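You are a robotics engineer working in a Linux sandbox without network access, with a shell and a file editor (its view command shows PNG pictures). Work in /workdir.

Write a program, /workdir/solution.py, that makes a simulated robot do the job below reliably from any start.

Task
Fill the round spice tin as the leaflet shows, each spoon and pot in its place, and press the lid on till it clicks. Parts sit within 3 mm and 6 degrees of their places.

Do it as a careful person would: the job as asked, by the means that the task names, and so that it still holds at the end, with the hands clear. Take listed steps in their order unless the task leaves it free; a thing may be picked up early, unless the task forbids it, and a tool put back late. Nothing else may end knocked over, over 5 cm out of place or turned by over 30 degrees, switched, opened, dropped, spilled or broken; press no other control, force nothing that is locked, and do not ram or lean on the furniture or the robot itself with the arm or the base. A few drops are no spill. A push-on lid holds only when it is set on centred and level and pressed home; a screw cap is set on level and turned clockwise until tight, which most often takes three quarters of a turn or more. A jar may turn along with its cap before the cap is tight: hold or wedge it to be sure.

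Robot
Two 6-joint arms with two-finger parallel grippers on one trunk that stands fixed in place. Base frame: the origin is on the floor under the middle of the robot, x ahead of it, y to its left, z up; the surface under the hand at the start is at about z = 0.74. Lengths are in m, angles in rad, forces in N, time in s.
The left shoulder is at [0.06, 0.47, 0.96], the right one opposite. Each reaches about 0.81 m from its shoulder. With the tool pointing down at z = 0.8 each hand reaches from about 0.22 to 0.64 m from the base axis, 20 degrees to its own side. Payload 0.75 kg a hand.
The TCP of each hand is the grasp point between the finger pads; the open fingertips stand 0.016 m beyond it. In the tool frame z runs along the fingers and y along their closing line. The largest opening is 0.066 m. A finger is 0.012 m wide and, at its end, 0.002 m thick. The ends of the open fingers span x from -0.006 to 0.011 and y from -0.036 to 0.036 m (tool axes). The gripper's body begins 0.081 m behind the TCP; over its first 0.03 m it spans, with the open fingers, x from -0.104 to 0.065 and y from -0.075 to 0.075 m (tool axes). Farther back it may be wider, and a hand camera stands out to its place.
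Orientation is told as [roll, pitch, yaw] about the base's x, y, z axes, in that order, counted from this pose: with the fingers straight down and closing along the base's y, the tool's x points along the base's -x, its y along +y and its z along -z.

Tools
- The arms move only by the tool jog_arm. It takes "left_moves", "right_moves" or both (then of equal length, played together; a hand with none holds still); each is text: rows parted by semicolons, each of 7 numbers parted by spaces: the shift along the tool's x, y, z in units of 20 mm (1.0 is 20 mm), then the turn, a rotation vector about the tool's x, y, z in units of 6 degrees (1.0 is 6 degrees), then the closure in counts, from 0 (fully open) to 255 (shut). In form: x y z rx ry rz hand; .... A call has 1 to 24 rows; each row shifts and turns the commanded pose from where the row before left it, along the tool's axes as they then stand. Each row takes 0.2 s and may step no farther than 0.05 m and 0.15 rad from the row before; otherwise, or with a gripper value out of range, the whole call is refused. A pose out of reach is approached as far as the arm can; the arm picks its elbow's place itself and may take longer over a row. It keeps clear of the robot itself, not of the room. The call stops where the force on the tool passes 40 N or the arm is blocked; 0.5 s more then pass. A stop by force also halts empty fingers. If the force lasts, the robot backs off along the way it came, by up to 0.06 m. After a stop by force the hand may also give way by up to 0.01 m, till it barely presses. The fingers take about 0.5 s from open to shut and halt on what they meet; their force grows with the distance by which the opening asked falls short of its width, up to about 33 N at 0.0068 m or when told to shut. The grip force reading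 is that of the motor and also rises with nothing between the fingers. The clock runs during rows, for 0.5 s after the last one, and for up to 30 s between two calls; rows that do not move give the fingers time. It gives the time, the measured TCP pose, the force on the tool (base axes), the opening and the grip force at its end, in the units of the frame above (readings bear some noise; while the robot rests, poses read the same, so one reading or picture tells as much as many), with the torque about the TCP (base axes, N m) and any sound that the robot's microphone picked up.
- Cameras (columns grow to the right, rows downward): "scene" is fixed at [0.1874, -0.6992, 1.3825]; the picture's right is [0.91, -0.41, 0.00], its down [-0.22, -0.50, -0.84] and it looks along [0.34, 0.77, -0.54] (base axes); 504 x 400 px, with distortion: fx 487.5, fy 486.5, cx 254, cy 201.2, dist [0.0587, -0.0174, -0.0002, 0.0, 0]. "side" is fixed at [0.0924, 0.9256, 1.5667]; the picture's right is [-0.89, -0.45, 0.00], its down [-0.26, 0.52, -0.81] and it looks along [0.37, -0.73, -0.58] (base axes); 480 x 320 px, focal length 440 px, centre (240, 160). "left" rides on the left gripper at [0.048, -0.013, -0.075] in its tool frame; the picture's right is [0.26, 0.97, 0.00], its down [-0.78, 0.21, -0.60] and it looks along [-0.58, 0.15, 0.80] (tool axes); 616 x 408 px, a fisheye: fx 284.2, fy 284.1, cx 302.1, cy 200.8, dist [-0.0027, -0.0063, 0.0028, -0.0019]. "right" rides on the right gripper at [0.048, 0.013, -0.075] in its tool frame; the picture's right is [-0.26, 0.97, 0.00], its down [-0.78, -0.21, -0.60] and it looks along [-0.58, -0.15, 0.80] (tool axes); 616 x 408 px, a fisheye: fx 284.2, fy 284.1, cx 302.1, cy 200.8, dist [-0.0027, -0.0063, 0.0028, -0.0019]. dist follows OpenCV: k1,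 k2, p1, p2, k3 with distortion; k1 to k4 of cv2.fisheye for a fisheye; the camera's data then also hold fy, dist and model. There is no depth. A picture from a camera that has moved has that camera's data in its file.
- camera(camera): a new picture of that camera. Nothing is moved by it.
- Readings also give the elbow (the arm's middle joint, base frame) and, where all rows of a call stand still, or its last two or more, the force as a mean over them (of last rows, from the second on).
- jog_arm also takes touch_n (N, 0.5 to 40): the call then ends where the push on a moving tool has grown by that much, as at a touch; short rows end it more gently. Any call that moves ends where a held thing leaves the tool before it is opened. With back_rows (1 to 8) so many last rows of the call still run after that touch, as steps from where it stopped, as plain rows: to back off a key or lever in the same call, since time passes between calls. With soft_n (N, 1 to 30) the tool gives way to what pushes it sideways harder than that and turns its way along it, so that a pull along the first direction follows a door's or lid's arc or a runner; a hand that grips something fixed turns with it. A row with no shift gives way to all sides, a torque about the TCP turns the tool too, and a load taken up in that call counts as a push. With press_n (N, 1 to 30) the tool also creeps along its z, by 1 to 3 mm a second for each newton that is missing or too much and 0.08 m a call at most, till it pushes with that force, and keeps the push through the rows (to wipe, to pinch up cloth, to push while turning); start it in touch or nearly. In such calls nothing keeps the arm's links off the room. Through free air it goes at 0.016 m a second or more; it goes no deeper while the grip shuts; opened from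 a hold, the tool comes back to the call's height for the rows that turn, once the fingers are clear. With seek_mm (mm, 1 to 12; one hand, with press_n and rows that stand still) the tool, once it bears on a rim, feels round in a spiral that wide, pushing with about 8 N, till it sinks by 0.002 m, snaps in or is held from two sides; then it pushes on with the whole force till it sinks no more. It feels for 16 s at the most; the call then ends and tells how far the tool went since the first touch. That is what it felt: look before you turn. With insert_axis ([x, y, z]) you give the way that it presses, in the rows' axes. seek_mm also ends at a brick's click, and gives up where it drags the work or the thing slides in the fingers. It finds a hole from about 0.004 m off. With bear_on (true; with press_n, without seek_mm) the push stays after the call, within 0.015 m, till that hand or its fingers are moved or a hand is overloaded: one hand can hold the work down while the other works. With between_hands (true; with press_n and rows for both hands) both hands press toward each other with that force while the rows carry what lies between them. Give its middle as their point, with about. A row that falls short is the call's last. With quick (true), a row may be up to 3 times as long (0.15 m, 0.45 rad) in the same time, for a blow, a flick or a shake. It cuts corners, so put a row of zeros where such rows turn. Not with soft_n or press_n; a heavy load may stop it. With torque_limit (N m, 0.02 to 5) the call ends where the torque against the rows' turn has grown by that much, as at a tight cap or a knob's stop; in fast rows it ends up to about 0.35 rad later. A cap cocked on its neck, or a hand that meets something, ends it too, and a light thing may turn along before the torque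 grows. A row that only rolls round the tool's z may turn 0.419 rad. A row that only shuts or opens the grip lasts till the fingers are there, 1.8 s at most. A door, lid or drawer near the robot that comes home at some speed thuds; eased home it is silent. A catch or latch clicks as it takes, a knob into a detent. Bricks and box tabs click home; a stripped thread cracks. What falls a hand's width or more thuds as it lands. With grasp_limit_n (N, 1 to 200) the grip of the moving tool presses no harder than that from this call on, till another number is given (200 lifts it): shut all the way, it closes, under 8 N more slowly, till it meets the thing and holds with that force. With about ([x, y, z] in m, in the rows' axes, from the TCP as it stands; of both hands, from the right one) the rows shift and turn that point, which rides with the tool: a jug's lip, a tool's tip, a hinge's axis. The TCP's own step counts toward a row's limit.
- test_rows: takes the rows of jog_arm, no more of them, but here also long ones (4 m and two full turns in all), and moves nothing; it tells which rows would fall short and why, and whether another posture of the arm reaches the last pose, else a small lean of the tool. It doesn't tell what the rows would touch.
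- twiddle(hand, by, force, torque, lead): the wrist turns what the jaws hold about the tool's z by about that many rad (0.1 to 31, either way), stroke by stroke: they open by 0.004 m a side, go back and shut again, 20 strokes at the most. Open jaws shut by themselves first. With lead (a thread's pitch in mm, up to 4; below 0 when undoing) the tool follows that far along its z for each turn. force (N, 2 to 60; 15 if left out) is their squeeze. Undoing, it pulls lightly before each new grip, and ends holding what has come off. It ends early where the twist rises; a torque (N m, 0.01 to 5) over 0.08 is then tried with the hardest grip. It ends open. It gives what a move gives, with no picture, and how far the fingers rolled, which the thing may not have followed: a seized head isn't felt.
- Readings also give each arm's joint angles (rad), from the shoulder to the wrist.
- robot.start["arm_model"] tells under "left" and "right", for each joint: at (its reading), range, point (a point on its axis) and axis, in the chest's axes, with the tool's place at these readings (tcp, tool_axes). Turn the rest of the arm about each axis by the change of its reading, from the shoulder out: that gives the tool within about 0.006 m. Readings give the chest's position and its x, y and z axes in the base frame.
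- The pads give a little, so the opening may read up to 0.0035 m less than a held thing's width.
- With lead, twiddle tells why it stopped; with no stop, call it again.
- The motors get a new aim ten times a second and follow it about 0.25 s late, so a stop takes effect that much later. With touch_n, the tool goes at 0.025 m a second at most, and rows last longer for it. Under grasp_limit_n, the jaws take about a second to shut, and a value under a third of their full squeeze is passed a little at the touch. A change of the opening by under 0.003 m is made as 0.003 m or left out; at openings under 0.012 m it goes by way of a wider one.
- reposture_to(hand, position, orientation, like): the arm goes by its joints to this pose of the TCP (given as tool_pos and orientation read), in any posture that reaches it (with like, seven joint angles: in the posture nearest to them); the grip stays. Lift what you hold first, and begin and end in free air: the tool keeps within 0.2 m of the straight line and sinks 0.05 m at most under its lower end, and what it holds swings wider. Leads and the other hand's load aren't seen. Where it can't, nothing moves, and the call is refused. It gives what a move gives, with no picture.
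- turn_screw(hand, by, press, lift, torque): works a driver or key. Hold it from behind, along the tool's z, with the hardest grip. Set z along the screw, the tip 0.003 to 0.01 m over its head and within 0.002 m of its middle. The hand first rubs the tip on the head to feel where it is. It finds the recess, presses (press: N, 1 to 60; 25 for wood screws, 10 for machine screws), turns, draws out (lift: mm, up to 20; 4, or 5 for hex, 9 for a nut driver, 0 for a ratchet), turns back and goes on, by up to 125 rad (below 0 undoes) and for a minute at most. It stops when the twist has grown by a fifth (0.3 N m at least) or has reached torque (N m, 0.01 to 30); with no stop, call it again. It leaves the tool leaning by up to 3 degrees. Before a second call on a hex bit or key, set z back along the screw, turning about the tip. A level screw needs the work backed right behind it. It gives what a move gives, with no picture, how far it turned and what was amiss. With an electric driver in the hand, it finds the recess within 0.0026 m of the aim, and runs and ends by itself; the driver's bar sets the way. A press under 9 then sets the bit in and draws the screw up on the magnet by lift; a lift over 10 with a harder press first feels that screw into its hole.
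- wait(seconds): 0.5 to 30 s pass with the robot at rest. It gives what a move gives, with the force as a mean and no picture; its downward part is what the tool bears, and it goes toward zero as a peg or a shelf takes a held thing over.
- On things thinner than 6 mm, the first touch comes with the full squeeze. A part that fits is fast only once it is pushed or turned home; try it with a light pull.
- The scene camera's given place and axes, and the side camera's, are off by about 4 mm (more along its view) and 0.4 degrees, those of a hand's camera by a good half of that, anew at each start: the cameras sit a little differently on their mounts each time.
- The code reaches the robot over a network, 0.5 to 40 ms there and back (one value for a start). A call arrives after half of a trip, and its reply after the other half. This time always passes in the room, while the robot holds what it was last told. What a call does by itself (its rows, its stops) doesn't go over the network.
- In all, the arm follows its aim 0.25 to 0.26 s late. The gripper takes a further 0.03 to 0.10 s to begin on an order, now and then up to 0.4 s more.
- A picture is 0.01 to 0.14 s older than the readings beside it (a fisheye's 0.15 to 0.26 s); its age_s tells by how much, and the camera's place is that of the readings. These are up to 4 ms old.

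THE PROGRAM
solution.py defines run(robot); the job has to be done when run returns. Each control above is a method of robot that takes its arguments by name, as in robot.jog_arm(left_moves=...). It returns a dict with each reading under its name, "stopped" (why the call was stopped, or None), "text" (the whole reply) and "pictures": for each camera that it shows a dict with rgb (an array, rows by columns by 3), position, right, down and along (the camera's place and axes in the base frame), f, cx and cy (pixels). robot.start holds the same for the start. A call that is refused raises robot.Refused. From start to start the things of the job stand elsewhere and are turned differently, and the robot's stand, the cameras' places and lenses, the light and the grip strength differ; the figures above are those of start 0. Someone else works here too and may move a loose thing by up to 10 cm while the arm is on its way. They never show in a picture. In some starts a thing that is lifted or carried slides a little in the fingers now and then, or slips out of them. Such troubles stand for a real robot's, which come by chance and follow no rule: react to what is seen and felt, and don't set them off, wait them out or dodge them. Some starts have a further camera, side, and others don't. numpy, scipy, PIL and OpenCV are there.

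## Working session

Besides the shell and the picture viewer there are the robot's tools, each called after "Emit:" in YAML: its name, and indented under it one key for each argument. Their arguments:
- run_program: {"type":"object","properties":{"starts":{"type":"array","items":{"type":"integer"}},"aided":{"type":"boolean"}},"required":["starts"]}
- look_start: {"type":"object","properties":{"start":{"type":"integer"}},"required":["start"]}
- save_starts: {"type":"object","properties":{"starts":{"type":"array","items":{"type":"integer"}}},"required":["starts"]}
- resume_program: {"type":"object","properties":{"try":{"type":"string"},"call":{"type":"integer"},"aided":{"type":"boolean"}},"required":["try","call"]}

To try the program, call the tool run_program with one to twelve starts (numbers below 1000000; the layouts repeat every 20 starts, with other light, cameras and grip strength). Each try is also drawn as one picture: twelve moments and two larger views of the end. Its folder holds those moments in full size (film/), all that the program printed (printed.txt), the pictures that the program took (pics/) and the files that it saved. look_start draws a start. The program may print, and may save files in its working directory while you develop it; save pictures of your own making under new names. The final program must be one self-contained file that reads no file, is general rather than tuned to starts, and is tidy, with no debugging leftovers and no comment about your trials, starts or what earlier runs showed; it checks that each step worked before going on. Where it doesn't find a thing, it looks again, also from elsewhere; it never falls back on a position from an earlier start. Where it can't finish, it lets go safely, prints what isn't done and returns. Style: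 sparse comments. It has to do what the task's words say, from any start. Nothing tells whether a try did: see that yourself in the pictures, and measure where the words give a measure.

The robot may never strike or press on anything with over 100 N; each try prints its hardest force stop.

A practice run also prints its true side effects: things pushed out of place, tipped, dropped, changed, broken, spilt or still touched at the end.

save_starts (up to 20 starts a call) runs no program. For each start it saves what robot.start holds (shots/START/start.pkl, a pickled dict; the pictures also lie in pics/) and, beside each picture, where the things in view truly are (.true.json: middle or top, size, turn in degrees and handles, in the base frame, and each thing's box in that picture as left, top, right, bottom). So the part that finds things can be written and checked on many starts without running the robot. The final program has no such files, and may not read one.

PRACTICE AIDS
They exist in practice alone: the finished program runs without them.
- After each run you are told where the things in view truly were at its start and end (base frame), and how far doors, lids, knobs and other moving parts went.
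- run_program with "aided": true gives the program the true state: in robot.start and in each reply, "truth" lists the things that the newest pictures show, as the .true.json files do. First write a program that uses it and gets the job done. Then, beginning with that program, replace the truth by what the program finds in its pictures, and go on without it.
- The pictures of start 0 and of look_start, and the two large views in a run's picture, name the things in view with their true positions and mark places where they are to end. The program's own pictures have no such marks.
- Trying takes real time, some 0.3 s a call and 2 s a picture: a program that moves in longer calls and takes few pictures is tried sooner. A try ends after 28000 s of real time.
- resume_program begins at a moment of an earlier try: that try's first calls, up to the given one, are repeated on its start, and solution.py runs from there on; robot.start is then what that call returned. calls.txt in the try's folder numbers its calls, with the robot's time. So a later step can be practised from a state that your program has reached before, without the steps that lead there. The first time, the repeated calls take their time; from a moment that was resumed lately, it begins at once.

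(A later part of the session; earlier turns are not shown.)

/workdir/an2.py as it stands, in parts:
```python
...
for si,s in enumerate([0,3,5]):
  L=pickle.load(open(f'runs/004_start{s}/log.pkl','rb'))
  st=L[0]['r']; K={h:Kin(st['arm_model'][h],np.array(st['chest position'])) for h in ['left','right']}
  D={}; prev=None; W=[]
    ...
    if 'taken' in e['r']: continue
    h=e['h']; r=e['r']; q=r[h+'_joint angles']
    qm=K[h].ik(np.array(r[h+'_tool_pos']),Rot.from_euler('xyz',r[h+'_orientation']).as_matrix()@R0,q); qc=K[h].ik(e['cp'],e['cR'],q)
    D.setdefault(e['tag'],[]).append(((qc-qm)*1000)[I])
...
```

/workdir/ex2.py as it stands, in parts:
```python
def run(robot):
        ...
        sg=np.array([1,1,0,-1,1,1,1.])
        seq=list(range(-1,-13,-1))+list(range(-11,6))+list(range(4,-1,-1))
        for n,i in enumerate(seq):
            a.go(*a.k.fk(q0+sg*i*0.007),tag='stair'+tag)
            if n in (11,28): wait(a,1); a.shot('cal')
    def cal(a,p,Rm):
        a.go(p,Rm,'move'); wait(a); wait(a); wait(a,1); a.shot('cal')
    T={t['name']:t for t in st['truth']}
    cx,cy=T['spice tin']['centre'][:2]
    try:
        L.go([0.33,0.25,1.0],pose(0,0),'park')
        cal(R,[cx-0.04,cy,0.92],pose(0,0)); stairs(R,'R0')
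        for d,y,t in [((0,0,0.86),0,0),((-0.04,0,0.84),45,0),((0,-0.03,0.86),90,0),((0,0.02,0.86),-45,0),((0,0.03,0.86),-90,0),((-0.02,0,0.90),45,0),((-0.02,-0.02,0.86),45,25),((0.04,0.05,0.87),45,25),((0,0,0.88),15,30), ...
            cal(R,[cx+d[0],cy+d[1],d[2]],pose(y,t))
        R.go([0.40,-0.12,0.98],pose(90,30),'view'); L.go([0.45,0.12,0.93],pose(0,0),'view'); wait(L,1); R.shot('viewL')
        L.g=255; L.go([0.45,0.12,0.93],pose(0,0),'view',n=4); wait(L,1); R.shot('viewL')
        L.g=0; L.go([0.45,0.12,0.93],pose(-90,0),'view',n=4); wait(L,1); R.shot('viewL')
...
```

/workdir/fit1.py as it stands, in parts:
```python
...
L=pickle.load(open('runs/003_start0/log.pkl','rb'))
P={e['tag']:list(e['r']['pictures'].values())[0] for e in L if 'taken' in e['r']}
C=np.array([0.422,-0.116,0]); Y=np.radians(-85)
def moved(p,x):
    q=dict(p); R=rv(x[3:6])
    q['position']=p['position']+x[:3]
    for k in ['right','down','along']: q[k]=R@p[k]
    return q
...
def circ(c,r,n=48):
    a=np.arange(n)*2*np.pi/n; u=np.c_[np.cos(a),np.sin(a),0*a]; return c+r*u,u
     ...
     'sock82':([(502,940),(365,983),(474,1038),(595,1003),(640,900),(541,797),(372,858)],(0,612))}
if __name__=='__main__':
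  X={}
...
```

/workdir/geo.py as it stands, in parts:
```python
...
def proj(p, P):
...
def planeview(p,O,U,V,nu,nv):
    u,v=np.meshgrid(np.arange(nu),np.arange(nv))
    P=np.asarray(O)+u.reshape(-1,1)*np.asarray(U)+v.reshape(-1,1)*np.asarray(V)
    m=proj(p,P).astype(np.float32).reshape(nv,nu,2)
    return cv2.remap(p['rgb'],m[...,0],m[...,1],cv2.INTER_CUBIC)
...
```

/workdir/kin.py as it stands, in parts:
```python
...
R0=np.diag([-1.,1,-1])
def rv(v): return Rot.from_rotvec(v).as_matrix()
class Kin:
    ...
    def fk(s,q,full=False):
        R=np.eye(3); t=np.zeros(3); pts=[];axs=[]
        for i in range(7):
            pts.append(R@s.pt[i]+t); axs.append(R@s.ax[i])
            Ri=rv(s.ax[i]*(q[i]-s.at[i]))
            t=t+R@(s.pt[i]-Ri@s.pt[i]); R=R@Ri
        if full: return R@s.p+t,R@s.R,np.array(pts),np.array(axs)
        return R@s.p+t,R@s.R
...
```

View /workdir/v/a.png

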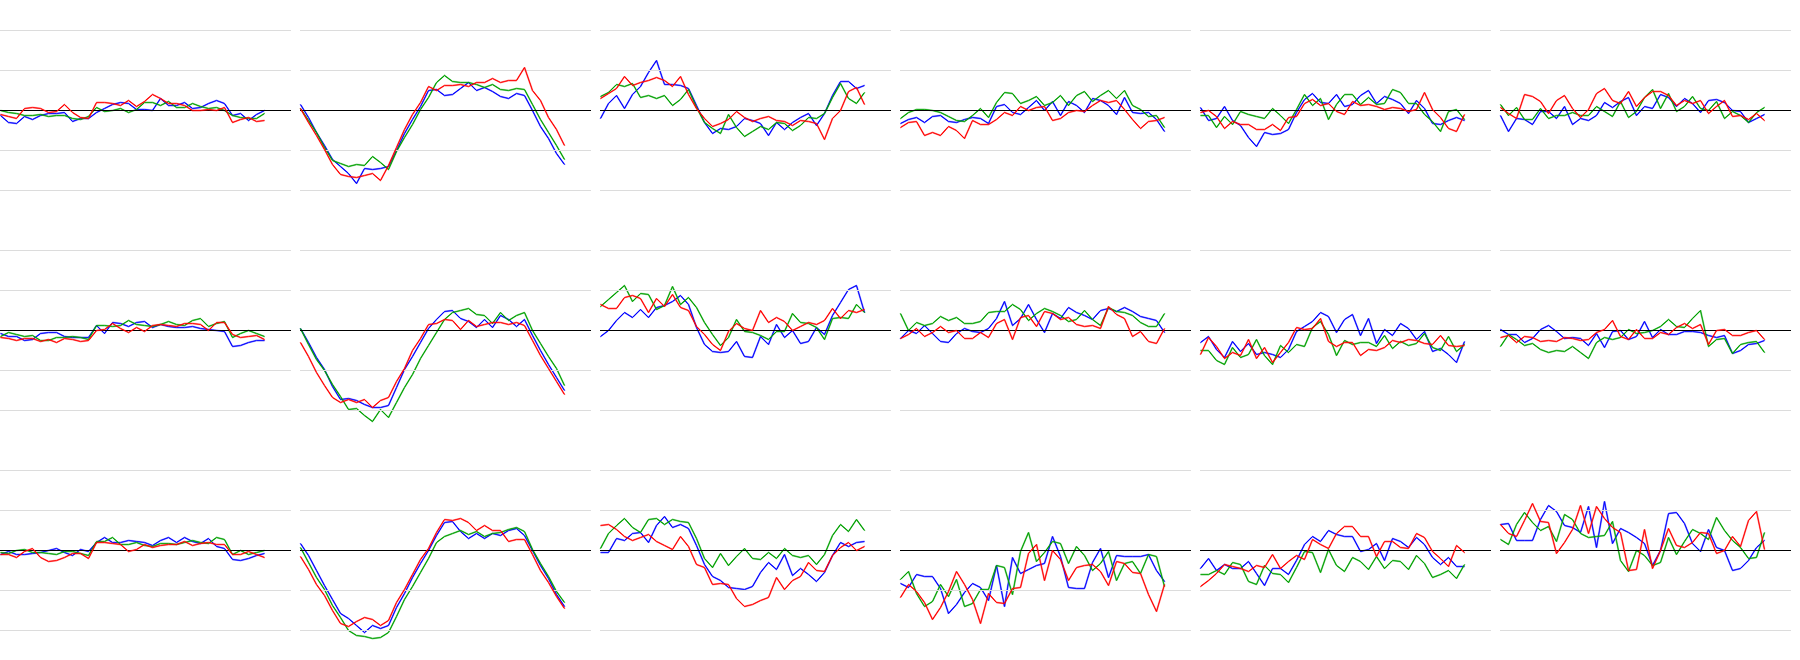

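View /workdir/v/b.png

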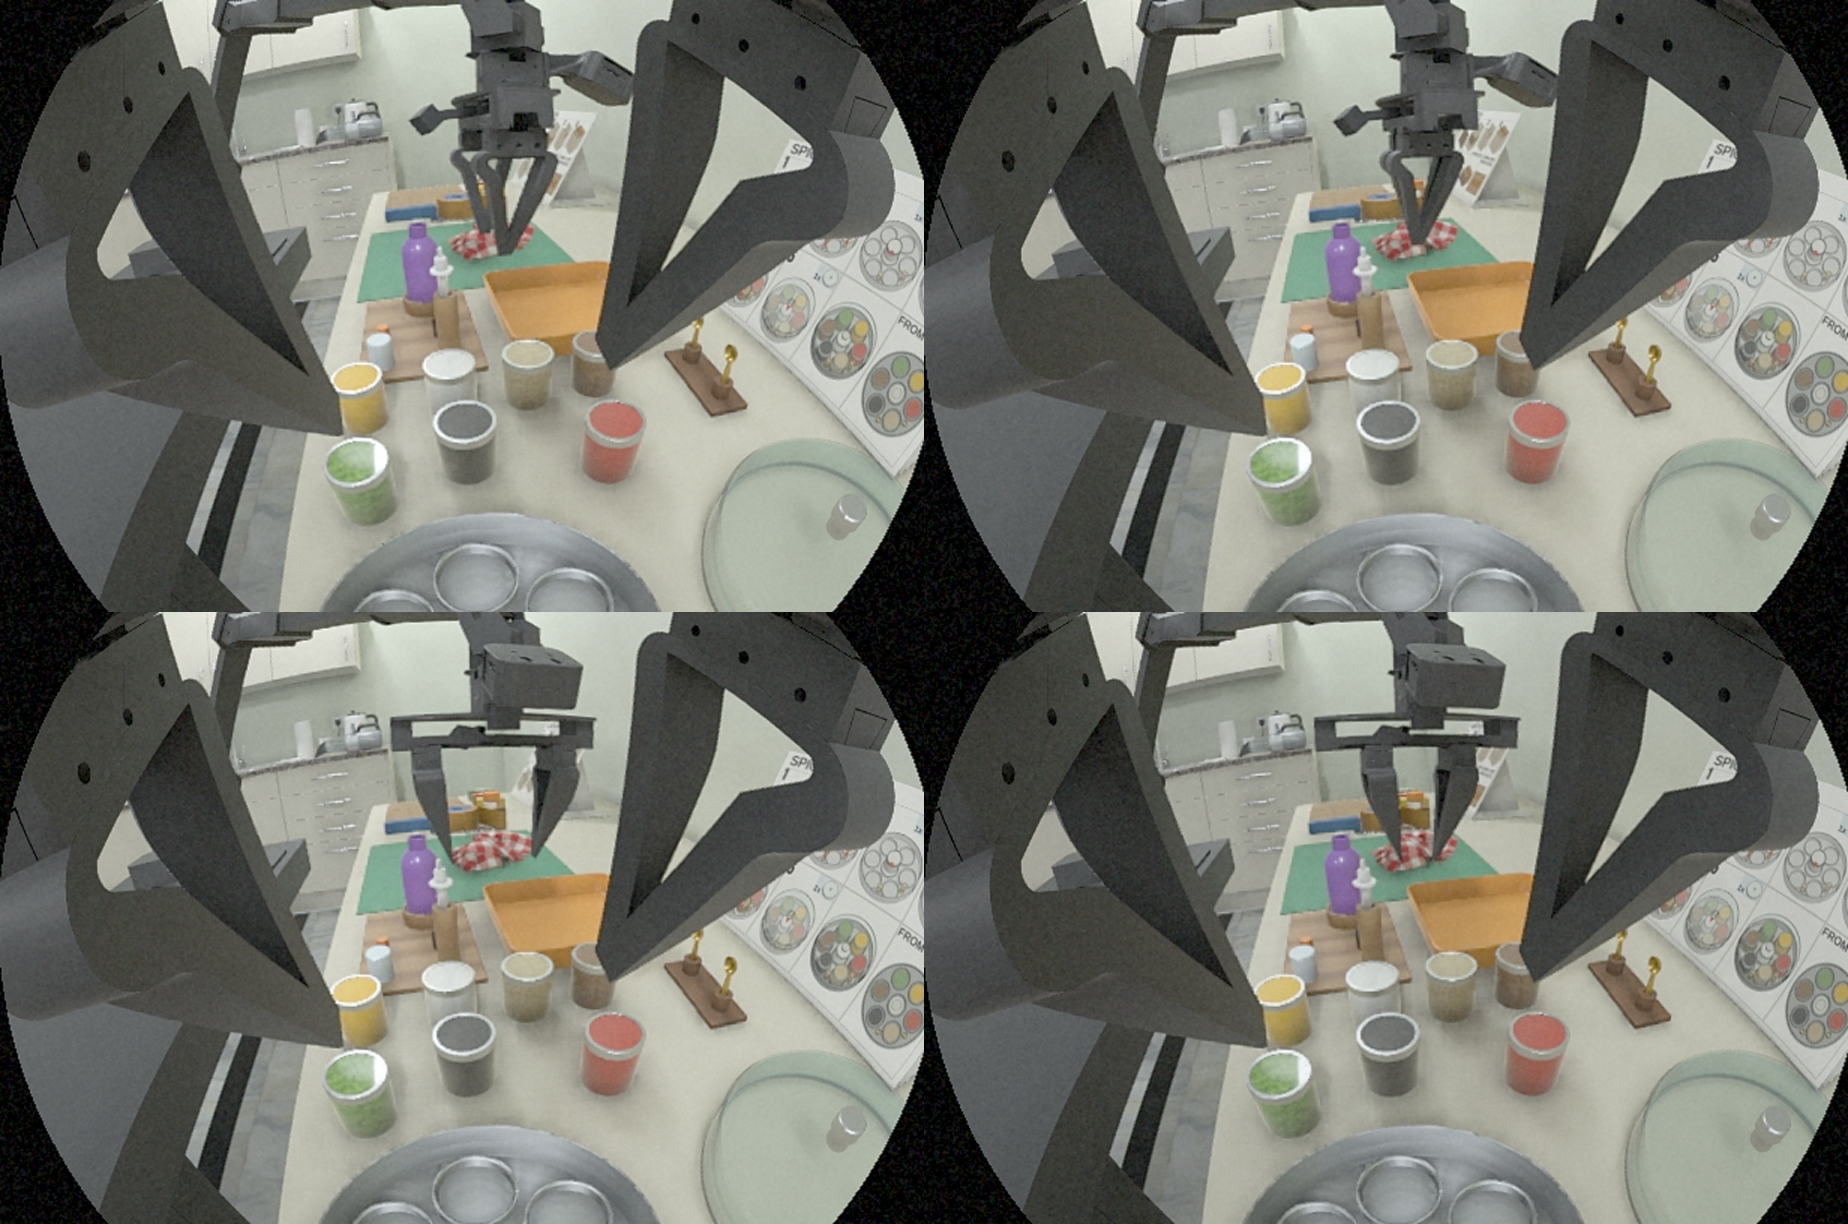

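```bash
cd /workdir; cat > cal.py <<'E'
import pickle, numpy as np, cv2, sys
from scipy.optimize import least_squares
from scipy.ndimage import map_coordinates, gaussian_filter
from geo import *; from kin import *; from show import *
from fit1 import moved, circ
np.set_printoptions(precision=2,suppress=True,linewidth=150)
def centres(C,Y,pitch,z): return [np.r_[C,z]]+[np.r_[C+pitch*np.array([np.cos(Y+k*np.pi/3),np.sin(Y+k*np.pi/3)]),z] for k in range(6)]
def coarse(p,C,Y,g):
    res=0.001; n=300; best=(-9,)
    for dz in (-0.02,-0.01,0,0.01,0.02):
        im=planeview(p,[C[0]-n/2*res,C[1]-n/2*res,g[1]+dz],[res,0,0],[0,res,0],n,n).astype(np.float32).mean(2)
        I=np.log(im+10); Rg=np.clip(cv2.GaussianBlur(I,(0,0),0.8)-cv2.GaussianBlur(I,(0,0),2.5),-0.08,0.08); Rg[cv2.erode(im,np.ones((9,9)))<38]=0
        for dy in np.radians([-6,-3,0,3,6]):
            T=np.zeros((201,201),np.float32)
            for c in centres(np.zeros(2),Y+dy,g[0],0): cv2.circle(T,tuple(np.int32((c[:2]/res+100)*16)),int(g[2]/res*16),1,2,cv2.LINE_AA,4)
            S=cv2.matchTemplate(Rg,cv2.GaussianBlur(T,(0,0),1),cv2.TM_CCORR); _,m,_,loc=cv2.minMaxLoc(S)
            if m>best[0]: best=(m,dz,dy,(np.array(loc)+100-n/2)*res)
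    m,dz,dy,d=best; F=np.r_[C+d,g[1]+dz]; R=rv([0,0,-dy])
    return np.r_[R@(p['position']-F)+np.r_[C,g[1]]-p['position'],0,0,-dy]
def edges(p,I,C,Y,g,w):
    o=[]
    for ci,c in enumerate(centres(C,Y,g[0],g[1])+[np.r_[C,0.784]]):
        rad=g[2] if ci<7 else 0.1
        pts,u=circ(c,rad,48 if ci<7 else 160); a=proj(p,pts); t=proj(p,pts+1e-4*np.cross([0,0,1],u))-a; n=np.c_[t[:,1],-t[:,0]]; n/=np.linalg.norm(n,axis=1)[:,None]
        n*=np.sign(((proj(p,pts+1e-4*u)-a)*n).sum(1))[:,None]
        s=np.linspace(-w,w,41)
        S=lambda d:map_coordinates(I,[a[:,1,None]+(s+d)*n[:,1,None],a[:,0,None]+(s+d)*n[:,0,None]],order=1)
        resp=S(0)-0.5*(S(2)+S(-2)) if ci<7 else S(1)-S(-1)
        j=resp.argmax(1); ok=(resp.max(1)>(3 if ci<7 else 10))&(S(0).min(1)>40)&(j>0)&(j<len(s)-1)
        o.append((ci,u[ok],(a+s[j][:,None]*n)[ok],n[ok]))
    return o
def resid(p,C,Y,g,o):
    cs=centres(C,Y,g[0],g[1])+[np.r_[C,0.784]]
    pts=np.vstack([cs[ci]+u*(g[2] if ci<7 else 0.1) for ci,u,a,n in o])
    return ((proj(p,pts)-np.vstack([x[2] for x in o]))*np.vstack([x[3] for x in o])).sum(1)
if __name__=='__main__':
  g=np.array([0.0648,0.757,0.0276]); out={}
  for s in [0,3,5]:
    L=pickle.load(open(f'runs/004_start{s}/log.pkl','rb')); st=L[0]['r']
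    t=[t for t in st['truth'] if t['name']=='spice tin'][0]; C=np.array(t['centre'][:2]); Y=np.radians(t['yaw']); out[s]=[]
    for e in [e for e in L if e['tag']=='cal'][:-3]:
        h=e['h']; p=e['r']['pictures'][h]; I=gaussian_filter(p['rgb'].astype(float).mean(2),0.7)
        x=coarse(p,C,Y,g)
        for w in (8,6,4,3,3):
            o=edges(moved(p,x),I,C,Y,g,w)
            r=least_squares(lambda x:resid(moved(p,x),C,Y,g,o),x,loss='cauchy',f_scale=w/6,x_scale=1e-3); x=r.x
        tp=np.array(e['arm'][h+'_tool_pos']); tR=Rot.from_euler('xyz',e['arm'][h+'_orientation']).as_matrix()@R0
        d=p['position']+x[:3]+rv(x[3:])@(tp-p['position'])-tp
        if s!=3: print(s,h[0],tp,'dTCP',d*1000,'rot',np.degrees(x[3:]),'tool',tR.T@d*1000,np.degrees(tR.T@x[3:]),len(r.fun),'%.2f'%np.median(np.abs(r.fun)))
        out[s].append(dict(h=h,p=p,x=x,o=o,arm=e['arm'],C=C,Y=Y,st=st))
  pickle.dump(out,open('cal.pkl','wb'))
E
python3 cal.py
```

```text
0 r [ 0.38 -0.12  0.92] dTCP [-1.96  2.67  4.82] rot [ 2.76 -0.45 -1.18] tool [ 1.97  2.65 -4.82] [-2.76 -0.45  1.18] 379 0.31
0 r [ 0.42 -0.16  0.93] dTCP [0.61 3.39 6.24] rot [ 2.4  -0.01 -1.27] tool [-1.25  3.27 -6.2 ] [-2.27 -0.05  1.49] 339 0.32
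0 r [ 0.37 -0.1   0.92] dTCP [-1.79  2.7   4.98] rot [ 2.79 -0.33 -1.23] tool [ 2.    2.68 -4.91] [-2.84 -0.31  1.12] 398 0.30
0 r [ 0.42 -0.11  0.86] dTCP [-0.16  3.59  5.1 ] rot [ 2.53 -0.07 -1.43] tool [ 0.2   3.62 -5.08] [-2.54 -0.06  1.41] 357 0.30
0 r [ 0.38 -0.12  0.83] dTCP [0.43 5.24 3.75] rot [ 2.39 -0.28 -1.55] tool [-3.9   3.42 -3.84] [-1.53 -1.88  1.52] 356 0.44
0 r [ 0.42 -0.15  0.85] dTCP [0.62 5.3  2.18] rot [ 3.27 -0.77 -1.52] tool [-5.26 -0.55 -2.3 ] [ 0.72 -3.31  1.46] 356 0.43
0 r [ 0.42 -0.1   0.86] dTCP [-3.57  4.32  3.7 ] rot [ 2.1  -0.88 -1.28] tool [ 5.58  0.55 -3.7 ] [-2.11  0.85  1.29] 344 0.33
0 r [ 0.42 -0.09  0.86] dTCP [-2.58  7.66  9.27] rot [-0.44  1.99 -1.15] tool [ 7.75 -2.48 -9.22] [ 1.98 -0.44  1.16] 169 0.94
0 r [ 0.4  -0.12  0.89] dTCP [1.04 4.27 6.04] rot [ 2.67  0.17 -1.4 ] tool [-3.62  2.31 -6.12] [-2.04 -1.76  1.35] 381 0.31
0 r [ 0.4  -0.13  0.85] dTCP [1.66 3.15 6.67] rot [ 2.51 -0.27 -1.54] tool [-5.81  1.06 -4.72] [-0.83 -1.96  2.05] 349 0.44
0 r [ 0.46 -0.07  0.87] dTCP [-51.65 -28.43   4.94] rot [ 0.51 -0.43 -2.79] tool [ 49.12  16.12 -28.77] [ 1.14 -0.66  2.54] 86 0.39
0 r [ 0.42 -0.12  0.87] dTCP [-1.93  3.28  5.58] rot [ 2.83  0.31 -1.19] tool [-1.84  3.62 -5.39] [-1.88 -0.42  2.41] 290 0.31
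0 r [ 0.37 -0.12  1.  ] dTCP [-1.55  2.69  6.58] rot [ 2.56 -0.13 -0.92] tool [ 1.51  2.73 -6.58] [-2.56 -0.14  0.93] 384 0.31
0 l [ 0.4  -0.05  0.92] dTCP [-61.36 -49.13   2.51] rot [ 1.5  -4.96 -1.78] tool [-11.67 -77.68   3.79] [-3.49 -1.17  4.05] 156 0.29
0 l [ 0.45 -0.02  0.93] dTCP [-8.16 -9.76  3.14] rot [ 1.09 -4.63 -2.29] tool [ -6.19 -11.44  -1.58] [-2.74 -1.64  4.19] 242 0.32
0 l [ 0.38 -0.07  0.91] dTCP [ -6.19 -10.42   2.43] rot [ 0.78 -4.47 -2.16] tool [ -6.15 -10.67   1.05] [-2.71 -1.47  3.97] 327 0.31
0 l [ 0.42 -0.1   0.87] dTCP [ -8.07 -10.66   2.31] rot [ 0.86 -4.79 -2.26] tool [ -5.65 -12.3    1.03] [-2.5  -1.64  4.45] 214 0.39
0 l [ 0.37 -0.08  0.84] dTCP [ -9.25 -11.58   1.92] rot [ 0.8  -4.43 -2.56] tool [ -6.54 -13.3    1.94] [-2.27 -1.16  4.51] 316 0.36
0 l [ 0.37 -0.13  0.87] dTCP [-12.9  -11.79   4.5 ] rot [ 0.71 -4.09 -2.77] tool [ -6.86 -16.66   0.94] [-0.52 -1.11  4.83] 183 0.28
0 l [ 0.39 -0.04  0.84] dTCP [ -7.17 -13.69   4.08] rot [ 1.11 -4.16 -3.15] tool [ -4.96 -15.03  -2.2 ] [-1.63 -2.51  4.41] 294 0.32
0 l [ 0.39 -0.05  0.86] dTCP [-8.62 -8.03 -2.04] rot [ 0.98 -4.6  -1.86] tool [-5.25 -9.29  5.38] [-3.1   0.57  3.96] 307 0.30
0 l [ 0.4  -0.02  0.88] dTCP [-2.21 -9.01 -0.26] rot [ 0.89 -4.2  -1.71] tool [-6.65 -6.41  0.85] [-3.91 -1.33  2.07] 251 0.42
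0 l [0.36 0.   0.96] dTCP [-0.88 -6.32 -0.88] rot [ 0.22 -3.77 -1.31] tool [-5.05 -3.92  0.74] [-3.41 -1.7   1.21] 298 0.42
0 l [ 0.46 -0.06  0.88] dTCP [-8.59 -9.91  2.2 ] rot [ 1.26 -4.78 -1.97] tool [ -4.79 -12.39   0.65] [-2.76 -1.31  4.36] 184 0.44
5 r [ 0.35 -0.12  0.93] dTCP [-50.75  36.67   1.26] rot [-4.29 -3.22  3.91] tool [50.56 36.94 -1.11] [ 4.28 -3.16 -3.97] 247 0.43
5 r [ 0.38 -0.16  0.92] dTCP [ 2.4  -0.87  1.91] rot [-3.79 -3.19  4.25] tool [-2.54 -0.96 -1.67] [ 3.48 -3.1  -4.57] 333 0.30
5 r [ 0.33 -0.11  0.92] dTCP [-51.43  38.29  -0.28] rot [-4.62 -3.54  4.02] tool [51.65 37.93  2.42] [ 4.75 -3.57 -3.84] 259 0.33
5 r [ 0.39 -0.13  0.86] dTCP [ 1.96 -1.61  0.65] rot [-2.92 -3.19  4.76] tool [-1.96 -1.6  -0.66] [ 2.91 -3.17 -4.77] 340 0.30
5 r [ 0.35 -0.13  0.83] dTCP [ 8.43 -6.28  9.73] rot [ 4.98 -2.92 -1.45] tool [ -1.32 -10.37  -9.79] [-1.52 -5.58  1.4 ] 144 1.04
5 r [ 0.39 -0.16  0.85] dTCP [ 1.01 -1.29 -0.91] rot [-2.83 -2.62  5.  ] tool [ 1.27 -1.04  0.9 ] [ 2.72  2.94 -4.89] 373 0.32
5 r [ 0.39 -0.11  0.86] dTCP [ 22.85 -20.65  11.45] rot [3.11 6.46 3.05] tool [-30.71   1.58 -11.58] [ 2.36  6.81 -2.96] 198 1.26
5 r [ 0.39 -0.1   0.86] dTCP [ 3.17 -0.96 -0.8 ] rot [-4.01 -2.72  4.41] tool [-0.97  3.17  0.81] [-2.68 -3.99 -4.45] 373 0.30
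5 r [ 0.37 -0.12  0.89] dTCP [ 2.41 -1.62  0.9 ] rot [-3.01 -3.06  4.5 ] tool [-0.55 -2.84 -0.93] [ 4.39 -0.04 -4.41] 395 0.32
5 r [ 0.37 -0.14  0.85] dTCP [28.36  9.78 -3.72] rot [-2.84  5.04  1.84] tool [-23.15 -13.2   14.26] [-2.16  5.58 -1.02] 154 0.74
5 r [ 0.43 -0.08  0.87] dTCP [-50.02 -33.16   0.67] rot [0.29 1.08 8.09] tool [ 52.81  12.02 -25.85] [-4.36  0.61 -6.88] 95 0.83
5 r [ 0.39 -0.13  0.87] dTCP [-55.61  43.46   4.  ] rot [-4.07 -4.    4.69] tool [ 35.01  56.29 -24.57] [ 2.06 -2.85 -6.49] 179 0.43
5 r [ 0.34 -0.12  1.  ] dTCP [ 4.96 -2.7   1.92] rot [-3.31 -3.23  3.25] tool [-4.95 -2.71 -1.94] [ 3.33 -3.22 -3.25] 437 0.31
5 l [ 0.37 -0.07  0.92] dTCP [3.82 6.37 3.79] rot [-2.43  2.27  1.73] tool [ 1.25  6.48 -5.09] [ 1.91 -0.98 -3.07] 319 0.33
5 l [ 0.42 -0.03  0.93] dTCP [4.81 8.28 1.95] rot [-3.23  2.01  1.52] tool [ 3.56  8.43 -3.4 ] [ 1.88 -1.63 -3.26] 262 0.30
5 l [ 0.35 -0.08  0.91] dTCP [3.55 6.44 3.07] rot [-2.54  2.21  1.61] tool [ 1.75  6.17 -4.72] [ 2.09 -1.14 -2.88] 354 0.33
5 l [ 0.39 -0.1   0.87] dTCP [-47.28  37.99   4.28] rot [-0.91  3.14  2.13] tool [ 44.11 -21.98 -35.62] [ 1.41  0.78 -3.56] 182 0.44
5 l [ 0.34 -0.09  0.84] dTCP [5.99 5.91 3.17] rot [-2.11  2.07  2.37] tool [ 0.62  7.94 -4.17] [ 1.03 -1.03 -3.5 ] 363 0.32
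5 l [ 0.34 -0.14  0.87] dTCP [9.34 6.87 4.44] rot [-1.81  2.64  2.41] tool [-1.91 11.39 -4.58] [ 0.2  -0.51 -3.97] 247 0.30
5 l [ 0.36 -0.05  0.84] dTCP [3.37 7.18 0.48] rot [-2.01  2.08  2.26] tool [ 1.64  7.67 -1.31] [ 1.46  0.32 -3.35] 336 0.45
5 l [ 0.36 -0.05  0.86] dTCP [6.4  4.22 4.64] rot [-2.64  1.99  2.37] tool [ 0.83  6.74 -5.84] [ 0.76 -2.46 -3.15] 344 0.40
5 l [ 0.37 -0.02  0.88] dTCP [1.4  3.73 2.41] rot [-2.31  2.09  1.48] tool [ 2.29  3.1  -2.62] [ 2.82 -0.94 -1.75] 334 0.43
5 l [ 0.33 -0.    0.96] dTCP [1.78 7.26 2.47] rot [-2.76  2.46  0.52] tool [ 5.47  5.18 -2.29] [ 3.53 -1.16 -0.4 ] 406 0.32
5 l [ 0.43 -0.07  0.88] dTCP [5.41 6.79 3.77] rot [-2.92  1.79  1.97] tool [ 0.37  8.09 -4.9 ] [ 1.32 -1.63 -3.35] 221 0.34
```

```bash
cd /workdir; cat > cal2.py <<'E'
from cal import *
out=pickle.load(open('cal.pkl','rb')); g=np.array([0.0648,0.757,0.0276])
def skew(v): return np.array([[0,-v[2],v[1]],[v[2],0,-v[0]],[-v[1],v[0],0]])
def basis(k,q,at,kind):
    p,R,pts,axs=k.fk(q,True); cols=[]
    def rot(w,c): cols.append(np.r_[np.cross(w,at-c),w])
    def tr(v): cols.append(np.r_[v,0,0,0])
    if 'b' in kind:
        for e in np.eye(3): rot(e,np.array([0.4,0,0.85])); tr(e)
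    if 'j' in kind:
        for i in (0,1,3,4,5,6): rot(axs[i],pts[i])
    if 't' in kind:
        for e in R.T: rot(e,p); tr(e)
    if 'g' in kind:
        for i in (1,3,5): rot(axs[i]*(np.cross((pts[5] if i<5 else p)-pts[i],[0,0,-1])@axs[i]),pts[i])
    if 'l' in kind:
        for a,b in((1,3),(3,5)): tr((pts[b]-pts[a])/0.3)
    return np.array(cols).T
Wt=np.r_[1,1,1,.15,.15,.15]
if __name__=='__main__':
 for s in out:
  for h in ['right','left']:
    E=[e for e in out[s] if e['h']==h]; st=E[0]['st']; k=Kin(st['arm_model'][h],np.array(st['chest position']))
    for rep in range(2):
        A=np.array([basis(k,e['arm'][h+'_joint angles'],e['p']['position'],'b') for e in E]); y=np.array([e['x'] for e in E])
        good=np.array([np.median(np.abs(resid(moved(e['p'],e['x']),e['C'],e['Y'],g,e['o'])))<0.5 and np.abs(e['x'][:3]).max()<0.03 for e in E])
        th=least_squares(lambda t:((A@t-y)*Wt)[good].ravel(),np.zeros(6),loss='cauchy',f_scale=0.002).x
        for e,a in zip(E,A):
            x=a@th; p=e['p']; I=gaussian_filter(p['rgb'].astype(float).mean(2),0.7)
            for w in (8,6,4,3,3):
                o=edges(moved(p,x),I,e['C'],e['Y'],g,w)
                x=least_squares(lambda x:resid(moved(p,x),e['C'],e['Y'],g,o),x,loss='cauchy',f_scale=w/6,x_scale=1e-3).x
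            if sum(len(z[1]) for z in o)>=sum(len(z[1]) for z in e['o']): e['x']=x; e['o']=o
 E=[e for s in out for e in out[s]]
 for it in range(3):
   def f(gg):
     r=[]
     for e in E:
        F=lambda x:resid(moved(e['p'],x),e['C'],e['Y'],gg,e['o']); r0=F(e['x']); w=1/np.sqrt(1+(resid(moved(e['p'],e['x']),e['C'],e['Y'],g,e['o'])/0.5)**2)
        J=np.array([(F(e['x']+d*1e-5)-r0)/1e-5 for d in np.eye(6)]).T*w[:,None]; dx=np.linalg.lstsq(J,-r0*w,rcond=None)[0]; e['dx']=dx
        r.append(r0*w+J@dx)
     return np.concatenate(r)
   gn=least_squares(f,g,x_scale=1e-3,max_nfev=3).x; f(gn); g=gn
   for e in E: e['x']=e['x']+e['dx']
   print(g*1000)
 pickle.dump((g,out),open('cal2.pkl','wb'))
E
python3 cal2.py; cat > cal3.py <<'E'
from cal2 import *
g,out=pickle.load(open('cal2.pkl','rb'))
for s in out:
  for h in ['right','left']:
    E=[e for e in out[s] if e['h']==h]; st=E[0]['st']; k=Kin(st['arm_model'][h],np.array(st['chest position']))
    y=[];at=[]
    for e in E:
        tp=np.array(e['arm'][h+'_tool_pos']); x=e['x']; c=e['p']['position']; at.append(tp); y.append(np.r_[c+x[:3]+rv(x[3:])@(tp-c)-tp,x[3:]])
    y=np.array(y)
    for kind in ['b','bt','bj','bjt','bjtg']:
        A=np.array([basis(k,e['arm'][h+'_joint angles'],a,kind) for e,a in zip(E,at)])
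        M=(A*Wt[:,None]).reshape(-1,A.shape[2]); th=np.linalg.solve(M.T@M+1e-4*np.eye(M.shape[1]),M.T@(y*Wt).ravel())
        r=A@th-y
        print(s,h[0],'%-5s'%kind,r[:,:3].std(0)*1000,np.degrees(r[:,3:]).std(0), (th*1000).round() if kind in('b','bjt') else '')
        if kind=='bjt' and s==5: print(np.c_[r[:,:3]*1000,np.degrees(r[:,3:])])
E
python3 cal3.py
```

```text
[ 64.69 757.16  27.59]
[ 64.62 757.27  27.58]
[ 64.57 757.35  27.56]
0 r b     [2.22 1.39 1.76] [0.4  0.47 0.17] [ 42.   2.  -3.   5. -22.  10.]
0 r bt    [1.16 1.35 1.66] [0.28 0.49 0.2 ] 
0 r bj    [1.53 0.98 0.87] [0.39 0.39 0.06] 
0 r bjt   [0.85 0.54 0.93] [0.27 0.43 0.08] [ 13.  -5.  -1.  -3.  -2.  12.  -1.  28. -29.  22. -18.   7.  -3.  -0.  -5.  -3.   7.  -0.]
0 r bjtg  [0.8  0.59 0.85] [0.27 0.42 0.07] 
0 l b     [3.86 2.39 2.89] [0.29 0.34 0.5 ] [ 11.  -2. -69. -10. -40.   2.]
0 l bt    [2.66 2.01 1.72] [0.44 0.29 1.03] 
0 l bj    [0.97 0.89 0.54] [0.25 0.29 0.25] 
0 l bjt   [0.84 0.79 0.43] [0.23 0.26 0.22] [  3. -11.   9.  -6.  -3. -10.  10. -17.   3. -66. -20.  -9. -10.  -2.  -1.  -2.   9.  -0.]
0 l bjtg  [0.83 0.78 0.36] [0.2  0.26 0.22] 
3 r b     [1.54 1.12 0.73] [0.56 0.25 0.37] [ 29.   6.  26.  -2. -41.   6.]
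3 r bt    [1.46 1.15 0.75] [0.48 0.26 0.4 ] 
3 r bj    [0.8  0.72 0.57] [0.49 0.27 0.16] 
3 r bjt   [0.59 0.72 0.59] [0.39 0.24 0.12] [ 23.   2.  -3.  -3. -10.  13. -12.  28. -19.  32.  13.   4.  -2.  -1.  -8.   1.   4.  -2.]
3 r bjtg  [0.6  0.7  0.59] [0.39 0.24 0.12] 
3 l b     [ 3.28 39.63 25.24] [ 8.01  8.49 25.4 ] [  81.   10.  -35.   21. -131.   -3.]
3 l bt    [13.77 36.25 18.45] [ 8.31  8.28 23.08] 
3 l bj    [ 7.13 36.13 22.2 ] [ 7.55  8.39 24.94] 
3 l bjt   [15.75 32.68 15.49] [ 7.    7.51 22.89] [-1407.   114. -1301.  -105.   -57.   948.    39.  2183.  -606.   -81.   149.    89.   376.    -6.   180.    -3.   -90.  -139.]
3 l bjtg  [14.29 32.   16.34] [ 6.73  7.33 22.94] 
5 r b     [4.11 3.6  2.84] [1.29 0.77 1.43] [-48.  -6. -45.  -0.  85.  -4.]
5 r bt    [3.77 3.67 2.88] [1.07 0.7  1.41] 
5 r bj    [4.09 3.05 2.14] [1.19 0.59 1.09] 
5 r bjt   [4.22 2.6  2.13] [1.07 0.62 1.07] [-11.  -1. -14. -11.  36.  -5.  33.  39. -61. -56.  38.   3.  -5.   1. -14.   1.   3.  -6.]
[[  0.42  -1.64   0.1    0.69   0.1    0.49]
 [  3.43   0.76   1.09   0.62   0.03   0.26]
 [ -1.47  -2.4   -0.24   0.52  -0.21   0.39]
 [  1.84   0.78  -0.67  -0.18   0.13   0.17]
 [  2.59  -2.9   -0.41   0.68   0.5    0.06]
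 [  5.48  -1.21   1.13   0.37   0.82   0.11]
 [  0.27  -0.07  -0.52   0.09  -0.04   0.28]
 [ -0.48   0.14  -0.08  -0.2    0.08   0.33]
 [  1.11  -0.54  -0.38   0.39   0.31   0.25]
 [-12.73   6.48   5.77  -3.02  -1.87  -3.66]
 [ -1.32   3.63  -4.13  -0.94   0.32  -0.59]
 [  2.87  -3.55  -2.2    1.72  -0.51   0.08]
 [ -2.02   0.53   0.54   0.09  -0.09   0.62]]
5 r bjtg  [3.86 2.74 1.99] [0.97 0.68 1.07] 
5 l b     [2.02 1.72 1.72] [0.43 0.25 0.54] [-39.   1.  34.   5.  33.  -0.]
5 l bt    [1.61 1.53 1.31] [0.47 0.27 0.72] 
5 l bj    [0.61 0.66 0.34] [0.33 0.17 0.18] 
5 l bjt   [0.36 0.5  0.4 ] [0.32 0.19 0.14] [-23.   6.   1.   3.   4.   2.  -7.  -8.  11.  49.  -3.   2.  -8.   1.   3.   2.  -2.   1.]
[[ 0.17  0.6  -0.82 -0.03 -0.03  0.  ]
 [-0.2  -0.45 -0.2   0.52  0.12  0.3 ]
 [ 0.22  0.04  0.29  0.16  0.05  0.09]
 [ 0.31  0.39 -0.56 -0.49 -0.03  0.01]
 [ 0.23 -0.07  0.56 -0.17  0.09 -0.09]
 [-0.2   0.38  0.31 -0.41 -0.36 -0.04]
 [ 0.06 -0.09  0.27 -0.19  0.17 -0.06]
 [-0.2  -0.28  0.12 -0.02 -0.07 -0.14]
 [ 0.14  0.85  0.13 -0.22  0.03 -0.3 ]
 [-0.94 -0.97  0.24  0.47 -0.32  0.06]
 [ 0.4  -0.4  -0.33  0.24  0.34  0.01]]
5 l bjtg  [0.36 0.46 0.35] [0.29 0.21 0.15] 
```

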